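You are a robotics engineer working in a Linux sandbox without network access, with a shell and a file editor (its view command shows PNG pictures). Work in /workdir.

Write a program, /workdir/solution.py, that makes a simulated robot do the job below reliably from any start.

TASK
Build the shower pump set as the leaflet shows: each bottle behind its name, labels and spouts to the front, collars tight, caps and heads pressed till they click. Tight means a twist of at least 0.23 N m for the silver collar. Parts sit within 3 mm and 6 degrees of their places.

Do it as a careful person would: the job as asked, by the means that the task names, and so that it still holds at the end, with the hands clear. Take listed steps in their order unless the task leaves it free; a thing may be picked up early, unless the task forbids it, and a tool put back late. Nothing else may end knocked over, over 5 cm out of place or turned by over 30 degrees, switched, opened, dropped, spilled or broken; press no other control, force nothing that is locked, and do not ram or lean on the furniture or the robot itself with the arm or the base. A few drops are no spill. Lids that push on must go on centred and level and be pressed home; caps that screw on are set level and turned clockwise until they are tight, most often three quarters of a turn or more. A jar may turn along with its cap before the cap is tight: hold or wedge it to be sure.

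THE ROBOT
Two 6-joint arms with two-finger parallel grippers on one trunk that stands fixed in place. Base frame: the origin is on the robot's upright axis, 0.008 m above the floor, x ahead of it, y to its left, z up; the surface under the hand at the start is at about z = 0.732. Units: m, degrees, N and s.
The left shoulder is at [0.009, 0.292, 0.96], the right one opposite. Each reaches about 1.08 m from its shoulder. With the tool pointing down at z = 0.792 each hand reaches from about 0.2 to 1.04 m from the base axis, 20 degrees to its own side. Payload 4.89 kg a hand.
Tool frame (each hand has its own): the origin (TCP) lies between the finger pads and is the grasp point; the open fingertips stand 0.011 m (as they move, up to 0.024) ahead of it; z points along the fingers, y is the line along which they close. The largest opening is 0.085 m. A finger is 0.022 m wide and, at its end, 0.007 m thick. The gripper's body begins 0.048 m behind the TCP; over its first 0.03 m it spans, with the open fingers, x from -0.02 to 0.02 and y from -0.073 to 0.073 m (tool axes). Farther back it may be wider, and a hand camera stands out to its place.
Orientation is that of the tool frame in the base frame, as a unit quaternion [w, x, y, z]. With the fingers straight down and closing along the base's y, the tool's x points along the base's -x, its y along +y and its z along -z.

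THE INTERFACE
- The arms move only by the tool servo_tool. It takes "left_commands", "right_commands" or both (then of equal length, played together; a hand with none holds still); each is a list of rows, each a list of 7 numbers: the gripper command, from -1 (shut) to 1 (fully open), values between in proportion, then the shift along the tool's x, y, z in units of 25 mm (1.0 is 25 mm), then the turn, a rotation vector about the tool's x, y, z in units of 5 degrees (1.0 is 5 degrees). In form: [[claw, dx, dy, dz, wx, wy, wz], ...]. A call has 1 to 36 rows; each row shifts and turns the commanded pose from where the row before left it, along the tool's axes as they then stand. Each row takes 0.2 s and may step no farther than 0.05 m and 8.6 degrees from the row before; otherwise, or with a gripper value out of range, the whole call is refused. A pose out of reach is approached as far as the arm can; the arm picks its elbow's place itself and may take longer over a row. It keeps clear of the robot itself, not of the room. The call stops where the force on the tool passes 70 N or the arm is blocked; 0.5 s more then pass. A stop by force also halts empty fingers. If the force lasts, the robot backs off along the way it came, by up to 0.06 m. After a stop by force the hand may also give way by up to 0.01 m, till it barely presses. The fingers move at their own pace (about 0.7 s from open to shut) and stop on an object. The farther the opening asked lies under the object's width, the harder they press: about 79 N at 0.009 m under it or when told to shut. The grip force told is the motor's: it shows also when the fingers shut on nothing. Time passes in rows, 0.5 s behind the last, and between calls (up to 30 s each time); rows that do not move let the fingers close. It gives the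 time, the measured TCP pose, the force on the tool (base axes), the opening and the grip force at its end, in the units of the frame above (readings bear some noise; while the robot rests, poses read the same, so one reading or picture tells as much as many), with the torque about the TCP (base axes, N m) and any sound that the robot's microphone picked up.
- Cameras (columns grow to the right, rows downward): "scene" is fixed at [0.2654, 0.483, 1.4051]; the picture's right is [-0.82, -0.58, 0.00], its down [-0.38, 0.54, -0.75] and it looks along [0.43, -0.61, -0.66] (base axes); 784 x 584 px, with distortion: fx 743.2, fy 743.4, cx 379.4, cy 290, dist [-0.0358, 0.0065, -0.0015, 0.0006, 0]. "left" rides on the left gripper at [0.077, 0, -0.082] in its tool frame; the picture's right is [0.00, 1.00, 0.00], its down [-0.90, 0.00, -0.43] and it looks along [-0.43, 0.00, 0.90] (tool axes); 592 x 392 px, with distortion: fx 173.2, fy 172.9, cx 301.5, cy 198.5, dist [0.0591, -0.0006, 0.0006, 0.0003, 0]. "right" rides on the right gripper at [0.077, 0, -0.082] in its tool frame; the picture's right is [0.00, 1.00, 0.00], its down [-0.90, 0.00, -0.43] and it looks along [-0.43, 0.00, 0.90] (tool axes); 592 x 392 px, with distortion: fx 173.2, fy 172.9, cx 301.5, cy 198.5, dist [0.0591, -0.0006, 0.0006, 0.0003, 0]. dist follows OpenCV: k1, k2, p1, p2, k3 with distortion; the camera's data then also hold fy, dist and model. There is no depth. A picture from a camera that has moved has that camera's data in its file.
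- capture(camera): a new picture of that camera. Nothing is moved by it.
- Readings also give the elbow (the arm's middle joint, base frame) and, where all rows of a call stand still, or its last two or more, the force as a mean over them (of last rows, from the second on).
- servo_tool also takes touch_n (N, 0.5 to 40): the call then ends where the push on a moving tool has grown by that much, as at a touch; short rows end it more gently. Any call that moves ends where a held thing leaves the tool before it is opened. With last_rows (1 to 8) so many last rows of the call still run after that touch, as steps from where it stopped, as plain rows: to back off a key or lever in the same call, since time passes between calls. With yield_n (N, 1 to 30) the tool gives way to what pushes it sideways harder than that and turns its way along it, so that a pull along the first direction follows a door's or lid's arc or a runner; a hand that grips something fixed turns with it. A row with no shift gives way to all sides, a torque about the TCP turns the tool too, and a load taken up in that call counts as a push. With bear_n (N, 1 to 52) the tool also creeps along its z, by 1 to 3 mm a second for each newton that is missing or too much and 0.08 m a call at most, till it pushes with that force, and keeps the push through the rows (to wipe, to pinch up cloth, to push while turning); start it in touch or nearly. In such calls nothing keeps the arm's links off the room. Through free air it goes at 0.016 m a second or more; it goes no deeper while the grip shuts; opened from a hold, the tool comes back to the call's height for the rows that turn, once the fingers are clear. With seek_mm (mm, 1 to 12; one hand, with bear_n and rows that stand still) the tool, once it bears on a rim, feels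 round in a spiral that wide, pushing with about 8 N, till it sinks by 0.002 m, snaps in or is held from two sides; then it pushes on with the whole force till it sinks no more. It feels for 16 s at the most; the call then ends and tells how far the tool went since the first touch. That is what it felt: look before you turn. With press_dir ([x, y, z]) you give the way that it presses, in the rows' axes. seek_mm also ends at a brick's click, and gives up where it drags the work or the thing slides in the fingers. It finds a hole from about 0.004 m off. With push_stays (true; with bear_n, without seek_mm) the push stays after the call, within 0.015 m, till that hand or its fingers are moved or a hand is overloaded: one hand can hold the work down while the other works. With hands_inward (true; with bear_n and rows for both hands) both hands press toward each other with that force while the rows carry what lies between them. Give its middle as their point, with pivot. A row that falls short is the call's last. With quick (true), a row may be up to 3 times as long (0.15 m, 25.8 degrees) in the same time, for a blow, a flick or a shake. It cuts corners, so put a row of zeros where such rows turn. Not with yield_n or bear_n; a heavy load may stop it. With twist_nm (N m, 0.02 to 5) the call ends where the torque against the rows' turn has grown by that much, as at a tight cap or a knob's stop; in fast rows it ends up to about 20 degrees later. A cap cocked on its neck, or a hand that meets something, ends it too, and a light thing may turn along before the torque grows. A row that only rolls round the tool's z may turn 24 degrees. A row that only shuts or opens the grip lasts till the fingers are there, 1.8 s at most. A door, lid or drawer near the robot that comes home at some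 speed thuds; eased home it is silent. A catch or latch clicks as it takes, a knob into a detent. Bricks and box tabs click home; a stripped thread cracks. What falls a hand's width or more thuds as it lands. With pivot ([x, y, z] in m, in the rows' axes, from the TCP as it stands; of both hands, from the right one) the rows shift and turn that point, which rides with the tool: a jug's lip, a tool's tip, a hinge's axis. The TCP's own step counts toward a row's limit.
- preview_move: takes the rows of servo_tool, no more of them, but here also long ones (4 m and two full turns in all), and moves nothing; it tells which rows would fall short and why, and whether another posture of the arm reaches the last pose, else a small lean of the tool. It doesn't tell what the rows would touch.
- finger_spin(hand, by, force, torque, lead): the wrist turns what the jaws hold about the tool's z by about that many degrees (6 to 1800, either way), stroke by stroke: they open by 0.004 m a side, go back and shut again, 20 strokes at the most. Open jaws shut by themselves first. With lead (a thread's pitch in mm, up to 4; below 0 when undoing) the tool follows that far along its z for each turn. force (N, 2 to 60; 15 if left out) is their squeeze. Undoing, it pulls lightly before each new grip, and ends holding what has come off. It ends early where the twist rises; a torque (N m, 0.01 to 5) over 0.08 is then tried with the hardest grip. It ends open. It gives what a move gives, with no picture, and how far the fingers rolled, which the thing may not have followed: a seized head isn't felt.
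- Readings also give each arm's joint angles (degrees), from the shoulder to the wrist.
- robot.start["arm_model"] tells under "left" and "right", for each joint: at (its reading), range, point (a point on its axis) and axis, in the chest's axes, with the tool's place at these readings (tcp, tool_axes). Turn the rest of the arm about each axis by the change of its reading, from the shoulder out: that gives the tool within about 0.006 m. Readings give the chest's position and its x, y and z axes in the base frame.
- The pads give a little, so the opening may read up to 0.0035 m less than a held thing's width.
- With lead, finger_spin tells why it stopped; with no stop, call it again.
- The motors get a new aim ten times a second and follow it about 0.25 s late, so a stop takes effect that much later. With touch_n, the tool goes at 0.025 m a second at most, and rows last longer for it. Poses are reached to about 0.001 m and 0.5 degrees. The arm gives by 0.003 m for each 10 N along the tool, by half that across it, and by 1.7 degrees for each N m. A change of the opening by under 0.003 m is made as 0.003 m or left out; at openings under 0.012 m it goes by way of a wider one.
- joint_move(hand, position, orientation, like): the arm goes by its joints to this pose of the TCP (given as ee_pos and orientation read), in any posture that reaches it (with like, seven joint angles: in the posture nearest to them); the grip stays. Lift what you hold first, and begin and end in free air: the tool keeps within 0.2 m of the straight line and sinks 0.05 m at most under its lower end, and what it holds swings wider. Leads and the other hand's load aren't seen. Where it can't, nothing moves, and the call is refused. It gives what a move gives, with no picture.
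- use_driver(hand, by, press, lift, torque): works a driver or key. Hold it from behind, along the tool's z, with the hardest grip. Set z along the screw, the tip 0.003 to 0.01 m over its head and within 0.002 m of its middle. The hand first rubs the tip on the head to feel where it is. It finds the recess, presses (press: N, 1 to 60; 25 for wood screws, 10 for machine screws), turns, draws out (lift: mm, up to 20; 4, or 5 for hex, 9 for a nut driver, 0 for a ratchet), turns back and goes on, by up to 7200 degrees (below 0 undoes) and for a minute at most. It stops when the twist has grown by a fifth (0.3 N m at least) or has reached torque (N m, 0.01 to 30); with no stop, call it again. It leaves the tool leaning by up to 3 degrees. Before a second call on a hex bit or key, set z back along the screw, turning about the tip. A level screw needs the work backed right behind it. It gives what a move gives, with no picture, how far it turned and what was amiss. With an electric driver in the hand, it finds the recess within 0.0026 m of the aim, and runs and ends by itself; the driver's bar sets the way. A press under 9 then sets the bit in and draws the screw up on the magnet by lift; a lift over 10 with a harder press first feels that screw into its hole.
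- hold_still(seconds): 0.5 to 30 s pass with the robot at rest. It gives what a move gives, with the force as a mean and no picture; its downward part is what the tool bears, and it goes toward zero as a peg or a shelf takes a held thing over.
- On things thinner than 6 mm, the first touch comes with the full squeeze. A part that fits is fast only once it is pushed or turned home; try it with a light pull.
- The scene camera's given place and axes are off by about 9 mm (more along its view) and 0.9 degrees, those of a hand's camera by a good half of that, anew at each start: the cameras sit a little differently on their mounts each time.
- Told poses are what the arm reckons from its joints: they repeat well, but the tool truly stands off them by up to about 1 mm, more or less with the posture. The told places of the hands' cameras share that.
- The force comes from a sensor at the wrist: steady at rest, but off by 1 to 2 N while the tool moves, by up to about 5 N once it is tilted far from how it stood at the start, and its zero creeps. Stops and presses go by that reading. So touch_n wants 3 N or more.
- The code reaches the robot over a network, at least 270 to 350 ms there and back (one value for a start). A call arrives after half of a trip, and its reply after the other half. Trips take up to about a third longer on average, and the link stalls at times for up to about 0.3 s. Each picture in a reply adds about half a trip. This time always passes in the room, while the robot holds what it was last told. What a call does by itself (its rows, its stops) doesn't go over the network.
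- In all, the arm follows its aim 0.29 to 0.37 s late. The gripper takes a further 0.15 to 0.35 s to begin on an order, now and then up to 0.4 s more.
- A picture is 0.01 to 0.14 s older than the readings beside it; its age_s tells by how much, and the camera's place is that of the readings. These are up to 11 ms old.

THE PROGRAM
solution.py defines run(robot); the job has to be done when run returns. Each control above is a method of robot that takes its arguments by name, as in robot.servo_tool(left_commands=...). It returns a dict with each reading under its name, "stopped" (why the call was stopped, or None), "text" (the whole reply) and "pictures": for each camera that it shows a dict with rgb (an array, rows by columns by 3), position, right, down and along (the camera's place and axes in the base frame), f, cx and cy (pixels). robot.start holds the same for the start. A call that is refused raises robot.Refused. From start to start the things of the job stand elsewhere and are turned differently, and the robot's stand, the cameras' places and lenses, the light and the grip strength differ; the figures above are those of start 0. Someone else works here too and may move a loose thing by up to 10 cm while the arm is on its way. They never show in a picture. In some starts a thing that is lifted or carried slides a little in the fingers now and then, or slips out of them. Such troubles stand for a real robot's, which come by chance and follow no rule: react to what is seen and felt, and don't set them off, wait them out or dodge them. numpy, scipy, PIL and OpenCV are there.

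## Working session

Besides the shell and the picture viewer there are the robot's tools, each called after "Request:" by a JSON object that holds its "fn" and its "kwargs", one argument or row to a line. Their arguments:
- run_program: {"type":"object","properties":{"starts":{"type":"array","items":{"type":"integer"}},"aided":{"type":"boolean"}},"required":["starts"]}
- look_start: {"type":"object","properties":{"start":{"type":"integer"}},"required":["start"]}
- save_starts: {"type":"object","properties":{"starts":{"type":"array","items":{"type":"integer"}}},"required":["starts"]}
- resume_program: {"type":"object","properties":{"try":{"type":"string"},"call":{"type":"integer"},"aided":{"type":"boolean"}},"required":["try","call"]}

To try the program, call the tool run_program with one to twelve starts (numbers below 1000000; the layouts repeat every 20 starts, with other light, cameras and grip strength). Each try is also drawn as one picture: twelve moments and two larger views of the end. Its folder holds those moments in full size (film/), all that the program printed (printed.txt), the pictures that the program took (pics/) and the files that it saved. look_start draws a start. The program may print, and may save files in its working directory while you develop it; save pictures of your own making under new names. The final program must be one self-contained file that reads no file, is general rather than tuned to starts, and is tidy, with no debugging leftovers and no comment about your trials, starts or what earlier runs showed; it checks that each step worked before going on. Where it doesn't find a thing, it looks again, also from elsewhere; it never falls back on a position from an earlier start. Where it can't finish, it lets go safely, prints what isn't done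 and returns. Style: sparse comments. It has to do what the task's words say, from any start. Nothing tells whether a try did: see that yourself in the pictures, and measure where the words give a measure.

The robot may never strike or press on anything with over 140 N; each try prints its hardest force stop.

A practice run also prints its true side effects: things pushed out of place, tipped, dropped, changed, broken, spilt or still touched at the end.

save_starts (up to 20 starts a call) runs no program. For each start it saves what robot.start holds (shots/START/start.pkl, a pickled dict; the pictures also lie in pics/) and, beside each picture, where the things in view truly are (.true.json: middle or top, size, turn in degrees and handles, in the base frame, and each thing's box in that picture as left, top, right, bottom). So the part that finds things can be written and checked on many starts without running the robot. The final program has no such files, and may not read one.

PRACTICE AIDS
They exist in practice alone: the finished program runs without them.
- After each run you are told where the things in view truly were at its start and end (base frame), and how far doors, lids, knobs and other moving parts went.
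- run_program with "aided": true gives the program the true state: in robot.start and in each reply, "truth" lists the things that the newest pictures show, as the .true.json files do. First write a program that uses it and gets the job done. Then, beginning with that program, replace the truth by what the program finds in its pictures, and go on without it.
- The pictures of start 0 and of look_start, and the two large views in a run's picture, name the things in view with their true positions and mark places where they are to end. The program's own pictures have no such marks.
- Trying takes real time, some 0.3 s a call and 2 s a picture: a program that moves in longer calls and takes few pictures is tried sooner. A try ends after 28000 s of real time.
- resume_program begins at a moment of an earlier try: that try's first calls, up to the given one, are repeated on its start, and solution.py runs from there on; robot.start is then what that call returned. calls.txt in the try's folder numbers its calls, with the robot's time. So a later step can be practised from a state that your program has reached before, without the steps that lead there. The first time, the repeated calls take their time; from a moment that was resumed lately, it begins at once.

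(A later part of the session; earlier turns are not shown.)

```bash
cd /workdir && cat src/a_shapes.py src/b_vision.py
```

```text
"""Builds the shower pump set: finds the parts with the hand cameras and fits them in the leaflet's order."""
import collections
import contextlib
import copy
import functools
import itertools

import cv2
import numpy as np
from scipy import fft, ndimage
from scipy.spatial import ConvexHull
from scipy.spatial.transform import Rotation

MM = 0.001
X, Y, UP = np.eye(3)
SIDES = {'left': 1, 'right': -1}
QUARTERS = range(0, 360, 90)


def turn(degrees, axis=UP):
    return Rotation.from_rotvec(np.radians(degrees) * np.asarray(axis, float)).as_matrix()


def unit(v):
    return v / np.maximum(np.linalg.norm(v, axis=-1, keepdims=True), 1e-12)


def wrap(degrees):
    return (degrees + 180) % 360 - 180


def heading(v):
    return np.degrees(np.arctan2(v[1], v[0]))


def ranked(entries):
    return sorted(entries, key=lambda entry: -entry[0])


class Pose:
    def __init__(self, p=(0, 0, 0), R=np.eye(3)):
        self.p, self.R = np.array(p, float), R

    def __matmul__(self, other):
        return Pose(self.p + self.R @ other.p, self.R @ other.R)

    def inverse(self):
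        return Pose(-self.p @ self.R, self.R.T)

    def to_world(self, points):
        return points @ self.R.T + self.p

    def to_local(self, points):
        return (points - self.p) @ self.R

    def shifted(self, by):
        return Pose(self.p + by, self.R)

    def raised(self, by):
        return self.shifted(by * UP)

    def nudged(self, twist):
        return self @ Pose(twist[:3], Rotation.from_rotvec(twist[3:]).as_matrix())

    @property
    def yaw(self):
        return heading(self.R[:, 0])

    @property
    def tilt(self):
        return np.degrees(np.arccos(np.clip(self.R[2, 2], -1, 1)))


# Shapes, in mm for a set of nominal size. The front of every part is its -y side.

def oblong(half_x, half_y, z, corner=0.0, x=0.0, y=0.0):
    n = 6 if corner else 1
    angle = (np.arange(4 * n) + 0.5) * np.pi / (2 * n)
    way = np.c_[np.cos(angle), np.sin(angle)]
    flat = np.sign(way) * [half_x - corner, half_y - corner] + way * corner / np.cos(angle[0]) + [x, y]
    return np.c_[flat, np.full(4 * n, z)]


def circle(radius, z, x=0.0, y=0.0):
    return oblong(radius, radius, z, radius, x, y)


def block(half_x, half_y, bottom, top, **place):
    return np.r_[oblong(half_x, half_y, bottom, **place), oblong(half_x, half_y, top, **place)]


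def lathe(*profile, **place):
    return np.vstack([circle(radius, z, **place) for radius, z in profile])


def front_patch(half_x, bottom, top, y, x=0.0):
    return oblong(half_x, (top - bottom) / 2, y, x=x, y=(top + bottom) / 2)[:, [0, 2, 1]]


class Shape:
    """Convex pieces and outlines drawn on their faces, sampled as edge points."""

    def __init__(self, pieces, outlines=(), spacing=2.5):
        self.pieces = [piece * MM for piece in pieces]
        self.corners = np.vstack(self.pieces)
        self.planes, edges = [], []
        for piece in self.pieces:
            hull = ConvexHull(piece)
            self.planes.append(np.unique(hull.equations.round(6), axis=0))
            normals = hull.equations[:, :3]
            for face, k in np.ndindex(hull.neighbors.shape):
                other = hull.neighbors[face, k]
                bend = normals[face] @ normals[other]
                if face < other and bend < 0.9999:
                    edges.append((*piece[np.delete(hull.simplices[face], k)], normals[face], normals[other], bend < 0.6))
        for line in outlines:
            normal = unit(np.cross(line[1] - line[0], line[2] - line[1]))
            edges += [(a * MM, b * MM, normal, normal, True) for a, b in zip(line, np.roll(line, -1, axis=0))]
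        rows = []
        for a, b, left, right, sharp in edges:
            length = np.linalg.norm(b - a)
            n = max(1, round(length / (spacing * MM)))
            rows += [(*a + (b - a) * (i + 0.5) / n, *(b - a) / n, *left, *right, sharp) for i in range(n)]
        rows = np.array(rows)
        self.points, self.steps, self.left, self.right = np.hsplit(rows[:, :12], 4)
        self.sharp = rows[:, 12] > 0
        self.middle = (self.corners.min(0) + self.corners.max(0)) / 2
        self.core = self.middle + (self.points[::5] - self.middle) * 0.85


SLOT_X, POST_X, RACK_X = (-62, 0, 62), (-110, 110), (-45, 0, 45)
ROW_Y, RECESS_Y, RACK_TOP = 34, -36, 125.5
LABEL, ABOVE_LABEL = front_patch(18, 29, 82, -23.8), front_patch(16, 86, 96, -23.8)
NAME_TAGS = [front_patch(27, 3, 12, -66.1, x) for x in SLOT_X]
SHAPES = {
    'stand': Shape([block(125, 34, 0, 18, y=-32), block(125, 32, 0, 36, y=ROW_Y)]
                   + [lathe((5.8, 36), (5.8, 113.5), x=x, y=ROW_Y) for x in POST_X]
                   + [lathe((3.5, 113.5), (3.5, 134), x=x, y=ROW_Y) for x in POST_X],
                   [oblong(25, 25, 36, x=x, y=ROW_Y) for x in SLOT_X], 4),
    'tray': Shape([block(94.8, 20.9, 0, 16.3, corner=4)], [oblong(92.3, 18.4, 16.3, 2)], 4),
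    'grate': Shape([block(90.6, 16.4, 0, 7.2), lathe((6.8, 7.2), (6.8, 23.5))],
                   [oblong(3.2, 11.6, 7.2, x=14.47 * (k - 5.5)) for k in range(12)], 4),
    'bottle': Shape([np.r_[block(23.7, 23.7, 0, 97, corner=6.7), oblong(22, 22, 99, 5)], lathe((11.7, 99), (11.7, 123.5))],
                    [circle(9.4, 123.5), LABEL], 4),
    'plate': Shape([block(125, 23, 0, 10)], [circle(13.3, 10, x) for x in SLOT_X] + [circle(4.4, 10, x) for x in POST_X], 4),
    'cap': Shape([lathe((9.3, 0), (9.3, 16), (8, 18.5), (3.5, 20.5))], [circle(3.6, 0)[::-1]]),
    'pump': Shape([lathe((11.5, 0), (11.5, 2.7)), lathe((7, 2.7), (7, 28)), lathe((3.6, 28), (3.6, 38)),
                   lathe((6, -8), (8.5, 0)), lathe((2.7, -33), (6, -27), (6, -8)), lathe((2.7, -109), (2.7, -33))]),
    'collar': Shape([lathe((15.8, 0), (15.6, 15.6))], [circle(7.4, 15.6), circle(12.7, 0)[::-1]]),
    'head': Shape([lathe((10.8, 0), (10.8, 18), (8.8, 20)),
                   np.r_[block(3.8, 18, 14.5, 18.2, y=-27.8), block(2.8, 18, 13.5, 19.2, y=-27)]], [circle(3.7, 0)[::-1]]),
    'rack': Shape([block(75, 20, 118, RACK_TOP), block(75, 39, 0, 10)] + [block(4, 20, 10, 118, x=x) for x in (-71, 71)], spacing=5),
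    'leaflet': Shape([np.r_[block(195, 85, 0, 5, y=85), block(195, 10, 0, 255, y=155)]], spacing=20),
    'edge': Shape([block(195, 0.3, 0, 1)], spacing=4),
}
SYMMETRY = dict(stand=360, head=360, tray=180, grate=180, plate=180, rack=180, edge=180, bottle=90, cap=0, pump=0, collar=0)
# The heights at which a part that has fallen may lie, and its ways of lying.
LEDGES = (0, 10, 21, 30, 36, 124)
RESTS = {
    'grate': [turn(123, X)],
    'bottle': [turn(90, X)],
    'cap': [turn(88, X), turn(180, X)],
    'pump': [turn(85.5, X), turn(100, X)],
    'collar': [turn(90, X), turn(180, X)],
    'head': [turn(9, X) @ turn(90, Y), turn(9, X) @ turn(-90, Y), turn(180, Y)],
}
HUNG_ON_STEM = Pose(2.3 * MM * UP, turn(48, X))
HUNG_IN_RACK = Pose(np.array([0, -32.7, 25.5]) * MM, turn(46, X))


class Thing:
    def __init__(self, kind, pose, scale):
        self.kind, self.shape, self.pose, self.scale = kind, SHAPES[kind], pose, scale
        self.colour, self.patches = None, collections.defaultdict(list)
        self.lost, self.fallen, self.grip, self.misses = False, False, 0, []

    def to_world(self, points):
        return self.pose.to_world(np.asarray(points) * self.scale)

    def to_local(self, points):
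        return self.pose.to_local(points) / self.scale

    @property
    def corners(self):
        return self.to_world(self.shape.corners)

    @property
    def middle(self):
        return self.to_world(self.shape.middle)

    @property
    def shows_turn(self):
        return self.fallen or SYMMETRY[self.kind] > 0

    def resting(self, position, R, z):
        """The pose in which its middle is over a position and its lowest point at a height."""
        middle, low = R @ self.shape.middle * self.scale, (self.shape.corners @ R[2]).min() * self.scale
        return Pose([*(position - middle)[:2], z - low], R)

    def edges(self, eye):
        """Points on the contours and creases that face the eye, and the steps between them."""
        shape = self.shape
        sight = self.to_local(eye) - shape.points
        left, right = (sight * shape.left).sum(1) > 0, (sight * shape.right).sum(1) > 0
        shown = np.where(shape.sharp, left | right, left ^ right)
        return self.to_world(shape.points[shown]), shape.steps[shown] @ self.pose.R.T * self.scale

    def contains(self, points):
        local = self.to_local(points)
        return np.any([(local @ planes[:, :3].T + planes[:, 3]).max(1) < 0 for planes in self.shape.planes], axis=0)

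    def share_in(self, other):
        return np.linalg.norm(self.pose.p - other.pose.p) < 0.3 and other.contains(self.to_world(self.shape.core)).mean()

    def overlaps(self, other):
        return self.share_in(other) > 0.25 if self.lost else self.share_in(other) + other.share_in(self) > 0

    def hides(self, points, eye, margin):
        start, end = self.to_local(points), self.to_local(eye)
        hidden = np.zeros(len(points), bool)
        way = unit(start - end)
        for piece, planes in zip(self.shape.pieces, self.shape.planes):
            middle = piece.mean(0) - end
            radius = np.linalg.norm(np.ptp(piece, axis=0)) * 0.6 + margin
            near = np.flatnonzero(middle @ middle - (way @ middle) ** 2 < radius ** 2)
            if len(near):
                a = start[near] @ planes[:, :3].T + planes[:, 3] - margin
                b = planes[:, :3] @ end + planes[:, 3] - margin
                cut = a / (a - b + 1e-12)
                enter, leave = np.where(a > b, cut, 0).max(1), np.where(a > b, 1, cut).min(1)
                hidden[near] |= np.maximum(enter, 0) < np.minimum(leave, 1)
        return hidden


def place(group, pose):
    """Moves a group of things as one, so that the first has this pose."""
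    change = pose @ group[0].pose.inverse()
    for thing in group:
        thing.pose = change @ thing.pose
        thing.pose.R = Rotation.from_matrix(thing.pose.R).as_matrix()


def fingertip(gap):
    """How far the fingertips stand ahead of the TCP."""
    return -0.03315 + np.sqrt(0.05715 ** 2 - (gap / 2 - 0.0058) ** 2)


def hand_boxes(gap):
    """The hand as boxes (x0, x1, y0, y1, z0, z1) in tool axes, each mirrored in y."""
    pad, tip = gap / 2 / MM, fingertip(gap) / MM
    elbow = 62 + pad / 4
    boxes = [(-11.5, 11.5, pad, pad + 7.5, tip - 38, tip), (-7.5, 7.5, pad + 7, pad + 14, tip - 38, tip - 6),
             (-16, 16, pad - 2, pad + 24, -48, tip - 38), (-19.5, 19.5, pad - 8, pad + 13, -55, tip - 42),
             (-11, 11, 0, 44, -107, -48), (-14, 14, 20, (pad + 28 + elbow) / 2, -60, tip - 54),
             (-14, 14, 20, elbow + 1, -97, -52), (-19.5, 19.5, 0, 44, -107, -48), (-39, 39, 0, 39, -200, -107),
             (-57, -30, 0, 25, -125, -86), (39, 105, 0, 15, -130, -78), (-65, 65, 0, 65, -300, -182)]
    return np.array(boxes) * MM


# Seeing

class View:
    """A hand camera's picture. `mount` corrects the told camera pose and is shared by that camera's views."""

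    def __init__(self, picture, mount, tool, gap):
        self.rgb, self.mount, self.tool, self.gap = np.asarray(picture['rgb']), mount, tool, gap
        u, _, vt = np.linalg.svd(np.array([picture['right'], picture['down'], picture['along']]).T)
        self.told = Pose(picture['position'], u @ vt)
        self.focal = np.array([picture['f'], picture.get('fy', picture['f'])])
        self.centre = np.array([picture['cx'], picture['cy']]) - 0.5
        self.dist = np.array(picture.get('dist', np.zeros(5)), float)

    @property
    def camera(self):
        return self.told.nudged(self.mount)

    def project(self, points):
        q = self.camera.to_local(points)
        depth = np.maximum(q[..., 2], 1e-4)
        x, y = q[..., 0] / depth, q[..., 1] / depth
        r2 = x * x + y * y
        k1, k2, p1, p2, k3 = self.dist
        grow = r2 * (k1 + r2 * (k2 + r2 * k3))
        bend = np.stack([x * grow + 2 * p1 * x * y + p2 * (r2 + 2 * x * x),
                         y * grow + 2 * p2 * x * y + p1 * (r2 + 2 * y * y)], -1)
        return (np.stack([x, y], -1) + bend * (r2 < 7)[..., None]) * self.focal + self.centre

    def open_area(self):
        """1 where the hand doesn't block the picture."""
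        mask = np.zeros(self.rgb.shape[:2], np.uint8)
        mask[2:-2, 2:-2] = 1
        for box, side in itertools.product(hand_boxes(self.gap)[:7], (1, -1)):
            inner = box[2] and max(box[2], min(self.gap / 2, 13 * MM))
            corners = np.array(list(itertools.product(box[0:2], (inner * side, box[3] * side), box[4:6])))
            pixels = np.clip(self.project(self.tool.to_world(corners)), -3000, 3000)
            cv2.fillConvexPoly(mask, cv2.convexHull(pixels.round().astype(np.int32)), 0)
        return cv2.erode(mask, np.ones((5, 5), np.uint8)).astype(np.float32)

    def slopes(self):
        smooth = cv2.GaussianBlur(self.rgb.astype(np.float32), (0, 0), 0.6)
        return [cv2.Scharr(smooth, -1, dx, 1 - dx, scale=1 / 32) for dx in (1, 0)]


def sample(image, pixels):
    return cv2.remap(image, pixels.astype(np.float32), None, cv2.INTER_LINEAR)


class Match:
    """Edge points of a model in one view, and the picture's edges along each point's normal."""
    OFFSETS = np.arange(-12, 12.1, 0.5)

    def __init__(self, view, points, steps):
        self.points, self.pull, self.weight = points, np.zeros((0, 3)), np.zeros(0)
        self.peaks, self.trust, self.hits = np.zeros((0, 5)), np.zeros((0, 5)), np.zeros(0)
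        if not len(points):
            return
        pixels = view.project(points)
        rates = np.stack([view.project(points + 1e-5 * axis) - pixels for axis in np.eye(3)], 1) / 1e-5
        along = np.einsum('nk,nkj->nj', steps, rates)
        normal = unit(along[:, ::-1] * [1, -1])
        self.pull = np.einsum('nkj,nj->nk', rates, normal)
        self.weight = np.minimum(np.linalg.norm(along, axis=1) / 4, 1)
        spots = pixels[:, None] + self.OFFSETS[:, None] * normal[:, None]
        gx, gy = (sum(sample(slope, spots + k * along[:, None]) for k in (-0.35, 0, 0.35)) / 3 for slope in view.slopes)
        nx, ny = normal.T[:, :, None, None]
        across, aside = np.linalg.norm(gx * nx + gy * ny, axis=2), np.linalg.norm(gx * ny - gy * nx, axis=2)
        before, here, after = across[:, :-2], across[:, 1:-1], across[:, 2:]
        strength = np.maximum(here - 1.5 * aside[:, 1:-1], 0) * (here > before) * (here >= after)
        place = self.OFFSETS[1:-1] + 0.25 * np.clip((after - before) / np.maximum(2 * here - before - after, 1e-6), -1, 1)
        best = np.argsort(-strength, axis=1)[:, :5]
        self.peaks, strength = np.take_along_axis(place, best, 1), np.take_along_axis(strength, best, 1)
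        clear = strength ** 2 / (strength ** 2 + 25)
        self.trust = clear * np.sqrt(strength / (strength[:, :1] + 1e-6))
        rival = np.minimum(*((strength * (side * self.peaks < 1.5)).max(1, keepdims=True) for side in (1, -1)))
< truncated lines 337-361 >
...10)


def settle(matches, rates, so_far, search):
    """The step, in units of the prior's spread, that best lays the edge points on edges."""
    peaks, trust, weight = (np.concatenate([getattr(m, key) for m in matches]) for key in ('peaks', 'trust', 'weight'))

    def closeness(step, blur):
        return trust * np.exp(-0.5 * ((peaks - (rates @ step)[:, None]) / blur) ** 2)

    def merit(step, blur):
        return weight @ closeness(step, blur).max(1) - (0.3 + 0.01 * weight.sum()) * ((so_far + step) ** 2).sum()

    def descend(step):
        for blur in (2, 1.6, 1.3, 1, 0.8, 0.7, 0.6, 0.6)[0 if search else 3:]:
            share = closeness(step, blur)
            share *= (weight / (share.sum(1) + 0.1))[:, None]
            step = np.linalg.solve(rates.T * share.sum(1) @ rates + 0.5 * np.eye(len(step)),
                                   rates.T @ (share * peaks).sum(1) - 0.5 * so_far)
        return step

    guesses = np.random.default_rng(0).normal(size=(search, len(so_far)))
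    starts = [0 * so_far] + sorted(guesses, key=lambda step: -merit(step, 1.5))[:4]
    return max(map(descend, starts), key=lambda step: merit(step, 0.8))


def spread(x=0.0, y=0.0, z=0.0, roll=0.0, pitch=0.0, yaw=0.0):
    return np.r_[np.array([x, y, z]) * MM, np.radians([roll, pitch, yaw])]


def fit(group, views, others, slack, frame=None):
    """Lays a rigid group onto its edges in the views; returns their clarity and the first thing's pose."""
    others, group = [thing for thing in others if thing not in group], [copy.copy(thing) for thing in group]
    frame, total = frame or group[0].pose, np.zeros(6)
    for search in (200, 0):
        matches = [match(thing, view, others + group) for thing in group for view in views]
        if sum(m.weight.sum() for m in matches) < 3:
            return 0.0, group[0].pose
        step = settle(matches, np.vstack([m.rates(frame) for m in matches]) * slack, total, search)
        total += step
        place(group, frame.nudged(step * slack) @ frame.inverse() @ group[0].pose)
        frame = frame.nudged(step * slack)
    return clarity(matches), group[0].pose


HAND_OUTLINE = MM * np.array([
    [(4, 42.6, 11.1), (-8, 42.6, 10.9)], [(-10.9, 42.5, 6), (-11.1, 42.5, -22)],
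    [(6.5, 66.1, -32.6), (6.5, 61.9, -31)], [(12.2, 73.1, -40.7), (12.1, 71.4, -55.1)],
    [(9.7, 14, -48), (9.7, 8.3, -48)], [(9.7, 6, -48.5), (9.7, 1.2, -49.8)]])


def fit_mount(views, slack):
    """Corrects a camera's mount until the open hand's outline lies where its pictures show it."""
    view = copy.copy(views[0])
    vars(view).pop('slopes', None)
    told = [v.tool.inverse() @ v.told for v in views]
    view.told = Pose(np.mean([t.p for t in told], 0), Rotation.from_matrix([t.R for t in told]).mean().as_matrix())
    view.rgb = np.mean([v.rgb for v in views], 0)
    lines = np.r_[HAND_OUTLINE, HAND_OUTLINE * [1, -1, 1]]
    points = np.linspace(lines[:, 0], lines[:, 1], 10).reshape(-1, 3)
    steps = np.tile((lines[:, 1] - lines[:, 0]) / 10, (10, 1))
    if not view.mount.any():
        slope = np.hypot(*view.slopes).sum(2) / (view.rgb.sum(2) + 60)
        shifts = np.mgrid[-21:22:1.75, -21:22:1.75, -35:36:1.75].reshape(3, -1).T * MM
        pixels = view.project(points - (shifts @ view.told.R.T)[:, None])
        by_side = np.sqrt(sample(cv2.GaussianBlur(slope, (0, 0), 2), pixels)).reshape(len(shifts), 10, 2, -1).mean(1)
        view.mount[:3] = shifts[(by_side.min(1) @ (2, 2, 1, 1, 0.5, 0.5)).argmax()]
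    total = np.zeros(6)
    for search in (1, 0, 0):
        found = Match(view, points, steps)
        found.weight[:] = 10
        step = settle([found], -found.rates(view.camera) * slack, total, search)
        total += step
        view.mount += step * slack


def calibrate(things, views, table):
    """Fits the things, their common size, the table's height and the camera mounts together; returns that height."""
    mounts = list({id(view.mount): view.mount for view in views}.values())
    slack = np.array([spread(5, 5, yaw=5)] * len(things) + [spread(0.05, 0.05, 0.05, 0.3, 0.3, 0.3)] * len(mounts))
    slack = np.r_[slack.ravel(), 0.03, 0.005]
    for search in (1, 0, 0):
        matches, rates = [], []
        for view, thing in itertools.product(views, things):
            found = match(thing, view, things)
            own, camera = found.rates(thing.pose), -found.rates(view.camera)
            growth = (found.pull * (found.points - [*thing.pose.p[:2], table])).sum(1)
            rates.append(np.column_stack([own * (t is thing) for t in things] + [camera * (m is view.mount) for m in mounts]
                                         + [growth, found.pull[:, 2]]))
            matches.append(found)
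        *twists, growth, rise = settle(matches, np.vstack(rates) * slack, 0 * slack, search) * slack
        twists = np.reshape(twists, (-1, 6))
        for thing, twist in zip(things, twists):
            thing.pose = thing.pose.nudged(twist).raised(rise + growth * (thing.pose.p[2] - table))
            thing.scale *= 1 + growth
        for mount, twist in zip(mounts, twists[len(things):]):
            mount += twist
        table += rise
    return table


class Overhead:
    """The edges of several views laid onto level planes over an area (x0, x1, y0, y1)."""
    STEP = 2 * MM

    def __init__(self, views, area):
        self.views, self.origin, self.levels = views, np.array(area[::2]), {}
        self.size = [fft.next_fast_len(int(np.ptp(span) / self.STEP)) for span in (area[:2], area[2:])]
        self.xy = self.origin + np.dstack(np.indices(self.size)) * self.STEP

    def pictures(self, z):
        coarse = cv2.resize(np.dstack([self.xy, np.full(self.size, z)]), [n // 3 for n in self.size[::-1]])
        for view in self.views:
            sight = view.camera.p - coarse
            detail = sight[..., 2] ** 2 / np.linalg.norm(sight, axis=2) ** 4
            maps = cv2.resize(np.dstack([view.project(coarse), detail]).astype(np.float32), self.size[::-1])
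            yield sample(view.rgb, maps[..., :2]).astype(np.float32), sample(view.open_area, maps[..., :2]) * maps[..., 2]

    def edges(self, z):
        """Edge strength, with twice the edge normal's angle as its phase."""
        total, weights = 0, 0.3
        for flat, weight in self.pictures(z):
            gx, gy = (cv2.Sobel(flat, -1, dy, 1 - dy, scale=1 / 8) for dy in (0, 1))
            edge = ((gx + 1j * gy) ** 2).sum(2)
            total, weights = total + weight * edge / (abs(edge) + 60), weights + weight
        return total / weights

    def spectrum(self, z):
        key = round(z / (2 * MM))
        if key not in self.levels:
            self.levels[key] = fft.fft2(ndimage.gaussian_filter(self.edges(key * 2 * MM), 0.7))
        return self.levels[key]

    def search(self, thing, count):
        """The best places and turns for a thing that keeps its height and its lean."""
        points, steps = thing.edges(thing.pose.p + 100 * UP)
        flat = (points[:, :2] - thing.pose.p[:2]) @ [1, 1j] / self.STEP
        along = steps[:, :2] @ [1, 1j]
        share = abs(along) / abs(along).sum()
        level = np.round((points[:, 2].max() - points[:, 2]) / (8 * MM))
        groups = [level == k for k in set(level) if share[level == k].sum() > 0.12]
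        period = SYMMETRY[thing.kind] if thing.pose.tilt % 180 < 1 else 360
        best, best_yaw = np.full(self.size, -1.0), np.zeros(self.size)
        for yaw in np.arange(0, period + 0.1, min(120 / abs(flat).max(), 8)):
            spin, total = np.exp(1j * np.radians(yaw)), 0
            for group in groups:
                template, spots = np.zeros(self.size, np.complex64), np.round(flat[group] * spin)
                np.add.at(template, (spots.real.astype(int), spots.imag.astype(int)),
                          -share[group] * np.exp(2j * np.angle(along[group] * spin)))
                total = total + self.spectrum(points[group, 2].mean()) * fft.fft2(template).conj()
            score = fft.ifft2(total).real
            best_yaw[score > best] = yaw
            best = np.maximum(best, score)
        peaks = best == ndimage.maximum_filter(best, 9)
        return [(score, Pose([*xy, thing.pose.p[2]], turn(yaw) @ thing.pose.R)) for score, xy, yaw in
                ranked(zip(best[peaks], self.xy[peaks], best_yaw[peaks]))[:count]]


def sightings(group, overhead, others, count, possible=lambda thing: True):
    """Likely poses of a group that keeps its height and lean, best first, each with its clarity."""
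    group, found = [copy.copy(thing) for thing in group], []
    top = [thing for thing in group if thing is group[0] or SYMMETRY[thing.kind] == 180][-1]
    offsets = [Pose(R=turn(yaw)) @ top.pose.inverse() @ group[0].pose for yaw in ([0] if top is group[0] else [0, 180])]
    for (score, pose), offset in itertools.product(overhead.search(top, 400), offsets):
        place(group, pose @ offset)
        if len(found) < count * len(offsets) and possible(group[0]) and not any(group[0].overlaps(other) for other in others):
            shown, pose = fit(group, overhead.views, others, spread(2, 2, yaw=3), Pose(pose.p))
            found.append((shown + score, shown, pose))
    return [entry[1:] for entry in ranked(found)]


def unexplained(view, things, covers):
    """A copy of a view in which the edges of these things are blocked."""
    view, area = copy.copy(view), view.open_area.copy()
    for thing in things:
        points, steps = thing.edges(view.camera.p)
        ends = (points[:, None] + steps[:, None] * [[-0.5], [0.5]])[visible(points, thing, view, things + covers)]
        cv2.polylines(area, (view.project(ends) * 16).astype(np.int32), False, 0, 2, shift=4)
    view.open_area = area
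    return view


def evidence(group, views, others, doubt):
    """The clarity, averaged over directions, of edges that nothing else accounts for; the rest count as missing by `doubt`."""
    def moment(matches, key):
        ways, amounts = unit(np.vstack([m.pull[:, :2] for m in matches])), np.concatenate([getattr(m, key) for m in matches])
        return ways.T * amounts @ ways

    near = [other for other in others if np.linalg.norm(other.middle - group[0].middle) < 0.3]
    own = [match(thing, view, near + group) for view in (unexplained(v, near, group) for v in views) for thing in group]
    whole = [match(thing, view, group) for view in views for thing in group]
    expected = (1 - doubt) * moment(own, 'weight') + doubt * moment(whole, 'weight') + np.eye(2)
    return np.trace(np.linalg.solve(expected, moment(own, 'hits'))) / 2


def landings(group, views, others, levels, area, perches):
    """Where a group may have come to lie, in any of its ways, best first, each with its evidence."""
    group, overhead = [copy.copy(thing) for thing in group], Overhead([unexplained(view, others, []) for view in views], area)
    thing, clutter, found = group[0], Clutter(others, levels[0]), []

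    def coloured(twin):
        tint = 0.35 if twin.corners[:, 2].min() > levels[0] + 0.06 else 0.13
        return alike(colour_of(twin, views, others), twin.colour, tint)

    def possible(twin):
        return clutter.depths(cloud([twin]))[0] > -6 * MM and coloured(twin)

    def weighed(pose, doubt):
        place(group, pose)
        return evidence(group, views, others, doubt) * coloured(thing), pose, doubt

    def loosened(score, pose, doubt):
        place(group, pose)
        for _ in range(3):
            place(group, fit(group, views, others, spread(2, 2, 3, 4, 4, 2), Pose(thing.middle))[1])
        return ranked([(score, pose), (weighed(thing.pose, doubt)[0] - 0.08, thing.pose)])[0]

    for z, R in itertools.product(levels, [turn(0)] * (thing.kind != 'pump') + RESTS.get(thing.kind, [])):
        place(group, thing.resting(thing.pose.p, R, z))
        found += [weighed(pose, 0.4) for _, pose in sightings(group, overhead, others, 4 if z == levels[0] else 2, possible)]
    perched = []
    for pose in perches:
        place(group, pose)
        perched.append(weighed(fit(group, views, others, spread(1, 1, yaw=4 * thing.shows_turn))[1], 0.05))
    return ranked(loosened(*entry) for entry in ranked(found)[:6] + ranked(perched)[:3])


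def straight_edge(views, area, z, scales):
    """The longest clear edge in an area, as a pose that faces the robot and a scale."""
    overhead = Overhead(views, area)
    (_, pose), scale = max(((overhead.search(Thing('edge', Pose(z * UP), scale), 1)[0], scale) for scale in scales),
                           key=lambda entry: entry[0][0] * entry[1] ** 0.6)
    return Pose(pose.p, turn(pose.yaw % 180 - 180)), scale


def hue(colour):
    return colour - colour.mean()


def warmth(colour):
    return colour[0] - colour[2]


def alike(colour, known, tint=0.13):
    return colour is not None and -0.45 < (colour - known).mean() < 0.6 and (
        np.linalg.norm(hue(colour - known)) < tint + 0.3 * np.linalg.norm(hue(known)))


def colours_at(points, view):
    return np.log(sample(view.rgb, view.project(points)[None])[0] + 5.0)


def colour_of(thing, views, others):
    """A thing's log colour, or None if no view shows it."""
    points, seen = thing.to_world(thing.shape.core), []
    for view in views:
        seen.extend(colours_at(points, view)[visible(points, thing, view, set(others) - {thing})])
    return np.median(seen, axis=0) if seen else None


def hues(thing, patch, view, others):
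    """The hue of a patch on a thing, in a list that is empty if the view doesn't show it."""
    inner = patch.mean(0) + (patch - patch.mean(0)) * 0.7
    points = thing.to_world(MM * np.linspace(np.linspace(*inner[:2], 7), np.linspace(*inner[:1:-1], 7), 5).reshape(-1, 3))
    outward = thing.pose.R @ unit(np.cross(patch[1] - patch[0], patch[2] - patch[1]))
    if unit(view.camera.p - points.mean(0)) @ outward < 0.25:
        return []
    shown = visible(points, thing, view, others)
    return [hue(np.median(colours_at(points, view)[shown], axis=0))] if shown.mean() > 0.4 else []


def note_patches(things, view):
    """Keeps how warm the hue of each name on the stand is, and how pale each side of a bottle."""
    for thing in things:
        if thing.kind == 'stand':
            for slot, tag in enumerate(NAME_TAGS):
                thing.patches[slot] += map(warmth, hues(thing, tag, view, things))
        if thing.kind == 'bottle' and not thing.lost:
            for yaw in QUARTERS:
                for label, body in zip(*(hues(thing, patch @ turn(yaw), view, things) for patch in (LABEL, ABOVE_LABEL))):
                    if alike(body, hue(thing.colour)):
                        thing.patches[yaw].append(1 - label @ body / (body @ body))


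def forget_label(thing):
    if thing.kind == 'bottle':
        thing.patches = collections.defaultdict(list)


def label_turn(bottle):
    """The turn that brings the label to the front: the palest side, or one not yet seen if none is pale."""
    return max(QUARTERS, key=lambda yaw: np.median(bottle.patches[yaw] or 0.4))
```

```bash
cd /workdir && cat src/c_arm.py src/d_plan.py
```

```text
# Moving

DOWN = np.diag([-1.0, 1.0, -1.0])
BALL = lathe((55, 0), (45, -32), (22, -52))[::2] * MM
REST = np.array([0.38, 0.62, 1.08])
EYE = np.array([0.077, 0, -0.082])
WIDE = 0.085
SINK = 8 * MM  # the most in one row, so that a force stop comes in time
GIVE = 0.3 * MM  # for each newton


class Trouble(Exception):
    """A step failed in a way that another attempt may put right."""


class Mishap(Trouble):
    """Something slipped or was moved."""


def upright(position, yaw):
    return Pose(position, turn(yaw) @ DOWN)


def tool_yaw(tool):
    return heading(tool.R[:, 1]) - 90


class Arm:
    def __init__(self, robot, name, readings):
        self.robot, self.name, self.side, self.readings = robot, name, SIDES[name], readings
        self.base = np.add(readings['chest position'], readings['arm_model'][name]['point'][0])
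        self.opening, self.mount, self.load = WIDE, np.zeros(6), []

    def read(self, key):
        return np.array(self.readings[f'{self.name}_{key}'])

    @property
    def pose(self):
        return Pose(self.read('ee_pos'), Rotation.from_quat(np.roll(self.read('orientation'), -1)).as_matrix())

    def look(self):
        picture = self.robot.capture(camera=self.name)['pictures'][self.name]
        return View(picture, self.mount, self.pose, self.read('finger_gap'))

    def wrist(self, tool):
        """The wrist's first joint as seen from the arm's base, the link that follows it, and the way the arm points."""
        centre = tool.p - 0.242 * tool.R[:, 2] - self.base
        azimuth = np.arctan2(centre[1], centre[0]) + self.side * np.arcsin(min(0.1333 / np.hypot(*centre[:2]), 1))
        outward = np.array([np.cos(azimuth), np.sin(azimuth), 0])
        link = 0.0997 * unit(tool.R[:, 2] @ outward * UP - tool.R[2, 2] * outward)
        return centre - link, link, outward

    def bulk(self, tool):
        """Points on the wrist's housings."""
        joint, link, outward = self.wrist(tool)
        centres = np.r_[[joint + link], np.linspace(joint, joint @ outward * outward + joint[2] * UP, 3)]
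        return (self.base + centres[:, None] + BALL).reshape(-1, 3)

    def posture(self, tool):
        """How much higher the tool could go (below 0 if out of reach), the arm's heading and the wrist's roll."""
        joint, link, outward = self.wrist(tool)
        highest = np.sqrt(max(0.8 ** 2 - (joint @ outward) ** 2, 0))
        headroom = highest - joint[2] if max(-joint[2], 0) < highest and joint @ outward > 0.15 else -1.0
        return headroom, heading(outward), heading(-link @ tool.R)

    def strain(self, tool, rise):
        """The cost of working at a pose that is left by rising that far."""
        (headroom, _, roll), (joint, _, outward) = self.posture(tool), self.wrist(tool)
        by_other_arm = np.linalg.norm((self.base + joint - REST * (1, -self.side, 1))[:2]) < 0.3
        by_trunk = np.linalg.norm((self.base + joint)[:2]) < 0.22
        if headroom < rise or abs(roll) > 160 or tool.tilt < 120 or by_other_arm or by_trunk:
            return np.inf
        return 30 * max(rise + 0.12 - headroom, 0) + 100 * max(0.26 - joint @ outward, 0)

    def line(self, start, end, fractions):
        """Poses between two others, turning the way that doesn't wind the wrist past its stop."""
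        ends = []
        for tool in (start, end):
            _, azimuth, roll = self.posture(tool)
            lean = unit(np.cross(tool.R[:, 2], UP)) * np.arccos(np.clip(-tool.R[2, 2], -1, 1))
            yaw = tool_yaw(Pose(R=Rotation.from_rotvec(-lean).as_matrix() @ tool.R))
            ends.append(np.r_[tool.p, lean, azimuth + roll + wrap(yaw - azimuth - roll)])
        between = ends[0] + np.outer(fractions, ends[1] - ends[0])
        return [Pose(v[:3], Rotation.from_rotvec(v[3:6]).as_matrix() @ turn(v[6]) @ DOWN) for v in between]

    def span(self, start, end):
        """The least number of rows from one pose to another."""
        first = start.inverse() @ self.line(start, end, [0.1])[0]
        return 10 * max(np.linalg.norm(first.p) / 0.045, Rotation.from_matrix(first.R).magnitude() / np.radians(7.5))

    def leg(self, start, end, pace=1.0):
        """Poses a row apart that ease away from the start and in to the end."""
        rows = np.arange(np.ceil(self.span(start, end) / pace + 1)) + 0.5
        speed = np.minimum(np.minimum(rows, rows[::-1]), 1.5)
        return self.line(start, end, speed.cumsum() / speed.sum())

    def row(self, shift=(0, 0, 0), degrees=(0, 0, 0)):
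        return np.r_[np.clip(2 * self.opening / WIDE - 1, -1, 1), np.divide(shift, 0.025), np.divide(degrees, 5)].tolist()

    def rows(self, path):
        poses = [self.pose]
        for pose in path:
            count = int(max(self.span(poses[-1], pose) / 1.08, (poses[-1].p[2] - pose.p[2]) / SINK)) + 1
            poses += self.line(poses[-1], pose, np.arange(1, count + 1) / count)
        steps = [a.inverse() @ b for a, b in zip(poses, poses[1:])]
        return [self.row(step.p, Rotation.from_matrix(step.R).as_rotvec(degrees=True)) for step in steps]

    def servo(self, rows, **limits):
        """Plays the rows; returns whether one of the limits ended them."""
        for first in range(0, len(rows), 36):
            before = aim = self.pose
            for row in np.array(rows[first:first + 36]):
                aim = aim.nudged(np.r_[0.025 * row[1:4], np.radians(5 * row[4:])])
            reply = self.robot.servo_tool(**{f'{self.name}_commands': rows[first:first + 36]}, **limits)
            self.readings.update(reply)
            self.readings['sounds'].append(reply.get('heard'))
            stopped = reply['stopped'] or ''
            if self.load:
                place(self.load, self.pose @ before.inverse() @ self.load[0].pose)
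            if 'left the tool' in stopped and self.load:
                self.load[0].lost, self.load = True, []
                raise Mishap('the part slipped out')
            short = 'out of reach' in reply['text'] and self.span(self.pose, aim) > 0.15
            if short or 'passed its limit' in stopped or 'left the tool' in stopped or stopped and not limits:
                raise Trouble(stopped or 'a pose was out of reach')
            if stopped:
                return True
        return False

    def go(self, pose, pace=0.6):
        self.servo(self.rows(self.leg(self.pose, pose, pace)))

    def feel(self, pose, step=2.5 * MM, force=5):
        """Moves slowly to a pose; returns whether a touch ended the move."""
        count = int(np.linalg.norm(pose.p - self.pose.p) / step) + 1
        return self.servo(self.rows(self.line(self.pose, pose, np.arange(1, count + 1) / count)), touch_n=force)

    def grip(self, opening):
        self.opening = max(opening, 0)
        self.servo([self.row()])

    def align(self, goal, point):
        """Brings a point of the tool over its place at the goal, in shrinking steps because of the joints' play."""
        for gain in (0.8, 0.5, 0.35):
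            here = self.pose.to_world(point)
            error, twist = (goal.to_world(point) - here)[:2], wrap(tool_yaw(goal) - tool_yaw(self.pose))
            if np.linalg.norm(error) < 0.4 * MM and abs(twist) < 0.3:
                break
            self.servo(self.rows([Pose(here + [*(gain * error), -MM], turn(gain * twist)) @ self.pose.shifted(-here)]))


# Planning

Grip = collections.namedtuple('Grip', 'width z squeeze yaws y play x', defaults=(range(0, 360, 15), 0, 10, 0))
GRIPS = {
    'stand': Grip(7.2, 25, 10, (0, 180), 5.5),
    'tray': Grip(41.6, 8, 3, (0, 180)),
    'grate': Grip(13.6, 9, 5),
    'bottle': Grip(23.8, 106, 5),
    'plate': Grip(46, 2, 6, (0, 180)),
    'cap': Grip(18.6, 4.5, 9),
    'pump': Grip(14, 9, 4),
    'collar': Grip(31.6, 5, 6),
    'head': Grip(21.6, 4, 9, (70, 80, 90, 100, 110, 250, 260, 270, 280, 290)),
}
# Grips by a wall or through holes, to fetch a part that lies against something.
INNER_GRIPS = {
    'tray': [Grip(2.5, 7, 3, (0, 180), y) for y in (-19.6, 19.6)],
    'plate': [Grip(9.7, 2, 6, (0, 180), y, 16) for y in (-18.1, 18.1)] + [Grip(35.4, 2, 6, (90, 270), 0, 18, x) for x in (-31, 31)],
}
# The first grip on a fallen part serves to right it, the others to fetch it out of a tight place.
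ACROSS, ALONG = (0,), (90,)
FALLEN_GRIPS = {
    'grate': [Grip(8, 3.6, 5, ACROSS, 6, 19)],
    'bottle': [Grip(47.4, 70, 5, ACROSS, 0, 12), Grip(47.4, 25, 5, ACROSS), Grip(23.8, 114, 7, ACROSS)],
    'cap': [Grip(18.6, 12.5, 6, ACROSS, 0, 14), Grip(18.6, 2, 6, ACROSS), Grip(18.6, 15, 6, ACROSS), Grip(20.5, 10.2, 6, ALONG)],
    'pump': [Grip(14, 20, 7, ACROSS, 0, 16), Grip(12, -22, 7, ACROSS, 0, 15), Grip(5.4, -55, 4, ACROSS), Grip(5.4, -98, 4, ACROSS)],
    'collar': [Grip(31.6, 10.5, 6, ACROSS, 0, 14), Grip(31.6, 0, 6, ACROSS), Grip(31.6, 15, 6, ACROSS), Grip(15.6, 7.8, 6, ALONG)],
    'head': [Grip(56.6, 16, 5, ACROSS, -17.5, 12), Grip(20.8, 10, 6, ALONG), Grip(6.5, 16.3, 5, ALONG, -32),
             Grip(56.6, 16, 6, ACROSS, -17.5), Grip(6.5, 16.3, 7, ALONG, -44)],
}
# Cost, skew, shift and depth: the first is the proper one, the others are for want of room.
PINCHES = ((0, 0, 0, 9), (8, 0, 0, 2.5), (8, 0, 6, 9), (8, 0, -6, 9), (10, 18, 0, 9), (10, -18, 0, 9))
HEADWAY = 20 * MM


def grips(thing):
    return FALLEN_GRIPS[thing.kind] if thing.fallen else [GRIPS[thing.kind], *INNER_GRIPS.get(thing.kind, ())]


def grip_on(thing):
    return grips(thing)[thing.grip]


def width(thing):
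    return grip_on(thing).width * MM * thing.scale


def gape(thing):
    return width(thing) + grip_on(thing).play * MM


def squared(thing):
    """Whether the jaws turn it in line with themselves as they shut."""
    return len(grip_on(thing).yaws) == 2


def fallen_grasps(thing):
    """Grasps that lean towards the side that a quarter turn will bring to the top, or any way if it is only moved."""
    grip, (_, spout, top) = grip_on(thing), thing.pose.R.T
    pinch, floor = thing.to_world(np.array([0, grip.y, grip.z]) * MM), thing.corners[:, 2].min()
    behind = Pose(-fingertip(width(thing)) * UP)
    if thing.kind == 'grate':
        return [(0, Pose(thing.pose.to_local(pinch) + x * X, turn(90, X) @ turn(yaw)) @ behind)
                for x in (-0.025, 0.025) for yaw in (0, 180)]
    if abs(top[2]) < 0.7:
        ways = [heading(top)]
    elif thing.kind == 'head':
        ways = [heading(spout) - 90, heading(spout) + 90]
    else:
        ways = range(0, 360, 45) if grip.yaws == ACROSS else ()
    found, pinches, leans = [], PINCHES if thing.grip else PINCHES[:1], (-30, -15, 0, 15, 35, 55)
    for way, lean, yaw, (cost, skew, shift, depth) in itertools.product(np.add(ways, grip.yaws), leans, (0, 180), pinches):
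        tips = pinch + turn(way + skew) @ X * (shift - lean / 9) * MM
        tips[2] = max(floor + 2 * MM, pinch[2] - depth * MM) + 11 * MM * np.sin(np.radians(abs(lean)))
        tool = Pose(tips, turn(way + skew) @ turn(lean, Y) @ turn(yaw) @ DOWN) @ behind
        if abs(shift - lean / 9) < 7:
            found.append((cost + abs(lean) / 30, thing.pose.inverse() @ tool))
    return found


def rolled(thing, grasp):
    """How a fallen thing is turned once the hand has swung over to lean the other way; None if the grasp can't do that."""
    back = -(thing.pose @ grasp).R[:, 2]
    if thing.kind == 'grate' or back[2] < 0.85:
        angle = 66 if thing.kind == 'grate' else thing.pose.tilt if thing.pose.tilt < 135 else 90
        return turn(angle, unit(np.cross(back, UP))) @ thing.pose.R
    return None


def grasps(thing):
    """Tool poses in the thing's frame, each with the cost of its lean."""
    grip = grip_on(thing)
    for yaw, lean in itertools.product(grip.yaws, range(-40, 41, 10)):
        corner = 8 * np.cos(np.radians(lean)) + 11 * np.sin(np.radians(abs(lean)))
        pad = Pose((np.array([grip.x, grip.y, grip.z]) * thing.scale + corner * UP) * MM, turn(yaw) @ DOWN @ turn(lean, Y))
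        yield abs(lean / 10) ** 1.4, pad @ Pose((8 * MM - fingertip(width(thing))) * UP)


def hand_points(gap):
    """Points on the fingers and on the rest of the hand."""
    clouds = []
    for k, box in enumerate(hand_boxes(gap).reshape(-1, 3, 2)):
        spacing = (4 if k < 2 else 8 if k < 11 else 16) * MM
        grid = np.array(list(itertools.product(*(np.linspace(a, b, int((b - a) / spacing) + 2) for a, b in box))))
        grid = grid[np.isclose(grid[:, :, None], box).any((1, 2))]
        clouds.append(np.r_[grid, grid * [1, -1, 1]])
    return np.vstack(clouds[:2]), np.vstack(clouds[2:])


def cloud(things):
    return np.vstack([np.zeros((0, 3))] + [thing.to_world(thing.shape.points) for thing in things])


class Clutter:
    """A height map of things on the table, widened by each of several margins."""
    STEP, ORIGIN, SIZE = 2 * MM, np.array([0.1, -0.9]), (650, 900)
    MARGINS, COSTS = (1, 2, 3, 5, 9), np.array([np.inf, 12, 4, 2, 0.7])

    def __init__(self, things, table):
        heights = np.full(self.SIZE, table, np.float32)
        for thing in things:
            for piece in thing.shape.pieces:
                hull = ConvexHull(thing.to_world(piece))
                (i0, j0), (i1, j1) = self.cells(hull.min_bound), self.cells(hull.max_bound)
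                xy = self.ORIGIN + np.dstack(np.mgrid[i0:i1 + 1, j0:j1 + 1]) * self.STEP
                rim, roof = ConvexHull(hull.points[:, :2]).equations, hull.equations[hull.equations[:, 2] > 0.2]
                inside = (xy @ rim[:, :2].T + rim[:, 2]).max(2) < 0
                top = (-(xy @ roof[:, :2].T + roof[:, 3]) / roof[:, 2]).min(2)
                heights[i0:i1 + 1, j0:j1 + 1] = np.maximum(heights[i0:i1 + 1, j0:j1 + 1], top * inside)
        discs = [cv2.getStructuringElement(cv2.MORPH_ELLIPSE, (2 * margin + 1,) * 2) for margin in self.MARGINS]
        self.maps = np.array([cv2.dilate(heights, disc) for disc in discs])

    def cells(self, points):
        return np.clip(np.round((points[..., :2] - self.ORIGIN) / self.STEP), 0, np.subtract(self.SIZE, 1)).astype(int)

    def depths(self, points):
        """For each margin, how far the points have to rise to be clear."""
        i, j = self.cells(points).T
        return (self.maps[:, i, j] - points[:, 2]).max(1)

    def rise(self, points):
        return max(self.depths(points)[-1] + HEADWAY, 0)

    def crowding(self, points):
        return self.COSTS[self.depths(points) > 0].sum()


def cheapest(options, extra):
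    """Of (cost, option) pairs, the option whose cost plus its extra cost is least, or None if none can be done."""
    best, choice = np.inf, None
    for cost, option in sorted(options, key=lambda pair: pair[0]):
        if cost >= best:
            break
        cost += extra(option)
        if cost < best:
            best, choice = cost, option
    return choice


def route(arm, end, clutter, cruise, pace):
    """A path that rises, crosses over the clutter no lower than `cruise` where reach allows, and sinks to the end."""
    start = arm.pose
    points = np.vstack([*hand_points(max(arm.opening, arm.read('finger_gap'))), start.to_local(cloud(arm.load))])

    @functools.cache
    def crossing(via):
        path = [start] + (arm.leg(start, via, pace) + arm.leg(via, end, pace) if via else arm.leg(start, end, pace))
        floor, ceiling = [], []
        for pose in path:
            away = min(np.linalg.norm((pose.p - other.p)[:2]) + 0.05 * np.linalg.norm(pose.R - other.R) for other in (start, end))
            floor.append(pose.p[2] + HEADWAY + clutter.depths(np.r_[pose.to_world(points), arm.bulk(pose)])[min(int(away / 0.012) + 1, 4)])
            ceiling.append(pose.p[2] + arm.posture(pose)[0] + HEADWAY / 2)
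        pinch = max(*np.subtract(floor, ceiling), 0) / 2
        floor = ndimage.maximum_filter1d([start.p[2], *np.maximum(floor, cruise), end.p[2]], 3)[1:-1]
        arch = np.minimum(np.maximum.accumulate(floor), np.maximum.accumulate(floor[::-1])[::-1])
        path = [Pose([*pose.p[:2], min(z, top + pinch)], pose.R) for pose, z, top in zip(path, arch, ceiling)]
        return 200 * (arch.max() - max(cruise, start.p[2], end.p[2])) / pace ** 3 + 5000 * pinch if pinch < 0.75 * HEADWAY else np.inf, path

    shifts = [0 * UP] + [turn(yaw)[:, 0] * 0.12 for yaw in range(0, 360, 45)]
    vias = [Pose(p + shift, R) for p in np.linspace(start.p, end.p, 3) for shift in shifts for R in (start.R, end.R)]
    options = [(arm.span(start, end), False)] + [(arm.span(start, via) + arm.span(via, end) + 5, via) for via in vias]
    via = cheapest(options, lambda via: crossing(via)[0])
    if via is None:
        raise Trouble('there is no clear way')
    path = crossing(via)[1]
    return arm.leg(start, path[0], 0.7 * pace) + path + path[-1:] + arm.leg(path[-1], end, 0.7 * pace)


def propped(thing, table):
    return thing.corners[:, 2].min() > table + 2.5 * MM or thing.pose.tilt > 3 and not thing.fallen


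def free_spots(thing, others, edge, arms):
    """Poses on the table for a thing, each with a cost for being far from the arms and close to other things."""
    near = [other.to_world(other.shape.points[::2]) for other in others]
    points, firsts = np.vstack(near), np.cumsum([0] + [len(n) for n in near[:-1]])
    wanted = np.array([0.12 if other.fallen else dict(head=0.085, cap=0.06, collar=0.06).get(other.kind, 0.05) for other in others])
    outline = thing.shape.corners * thing.scale
    if thing.fallen:
        outline = circle(np.ptp(outline, axis=0).max() / 2, 0)
    is_stand = thing.kind == 'stand'
    wanted += 0.04 * (not is_stand)
    tall = thing.shape.pieces[1] * thing.scale if is_stand else outline
    work = np.array([(x, ROW_Y, 0) for x in SLOT_X]) * MM * thing.scale * is_stand

    def gaps(pose, box):
        local = pose.to_local(points)[:, :2]
        return np.minimum.reduceat(np.linalg.norm(local - np.clip(local, box.min(0)[:2], box.max(0)[:2]), axis=1), firsts)

    def awkwardness(pose):
        far = sum(np.maximum(np.linalg.norm((pose.to_world(work) - arm.base)[:, :2], axis=1) - 0.82, 0).sum() for arm in arms)
        return 150 * far + 20 * (np.maximum(1 - gaps(pose, tall) / wanted, 0) ** 2).sum()

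    spots = [(awkwardness(thing.pose), thing.pose)] if is_stand and not propped(thing, edge.p[2]) else []
    step, side, yaws = (0.015, 0.25, range(-90, 91, 15)) if np.ptp(outline[:, 0]) > 0.1 and not thing.fallen else (0.06, 0.45, [0])
    for x, y, yaw in itertools.product(np.arange(0.44, 0.78, step), np.arange(-side, side, step), yaws):
        pose = Pose([x, y, edge.p[2]], turn(thing.pose.yaw + yaw))
        inset, room = edge.to_local(pose.to_world(outline))[:, 1].min(), gaps(pose, outline)
        if inset > 0.02 and room.min() > 0.015:
            effort = 2 + 10 * np.linalg.norm(pose.p - thing.pose.p) + abs(yaw) / 15 + 30 * max(0.15 - inset, 0)
            spots.append((effort + awkwardness(pose) + 200 * np.maximum(0.04 - room, 0).sum(), pose))
    return sorted(spots, key=lambda spot: spot[0])[:40]
```

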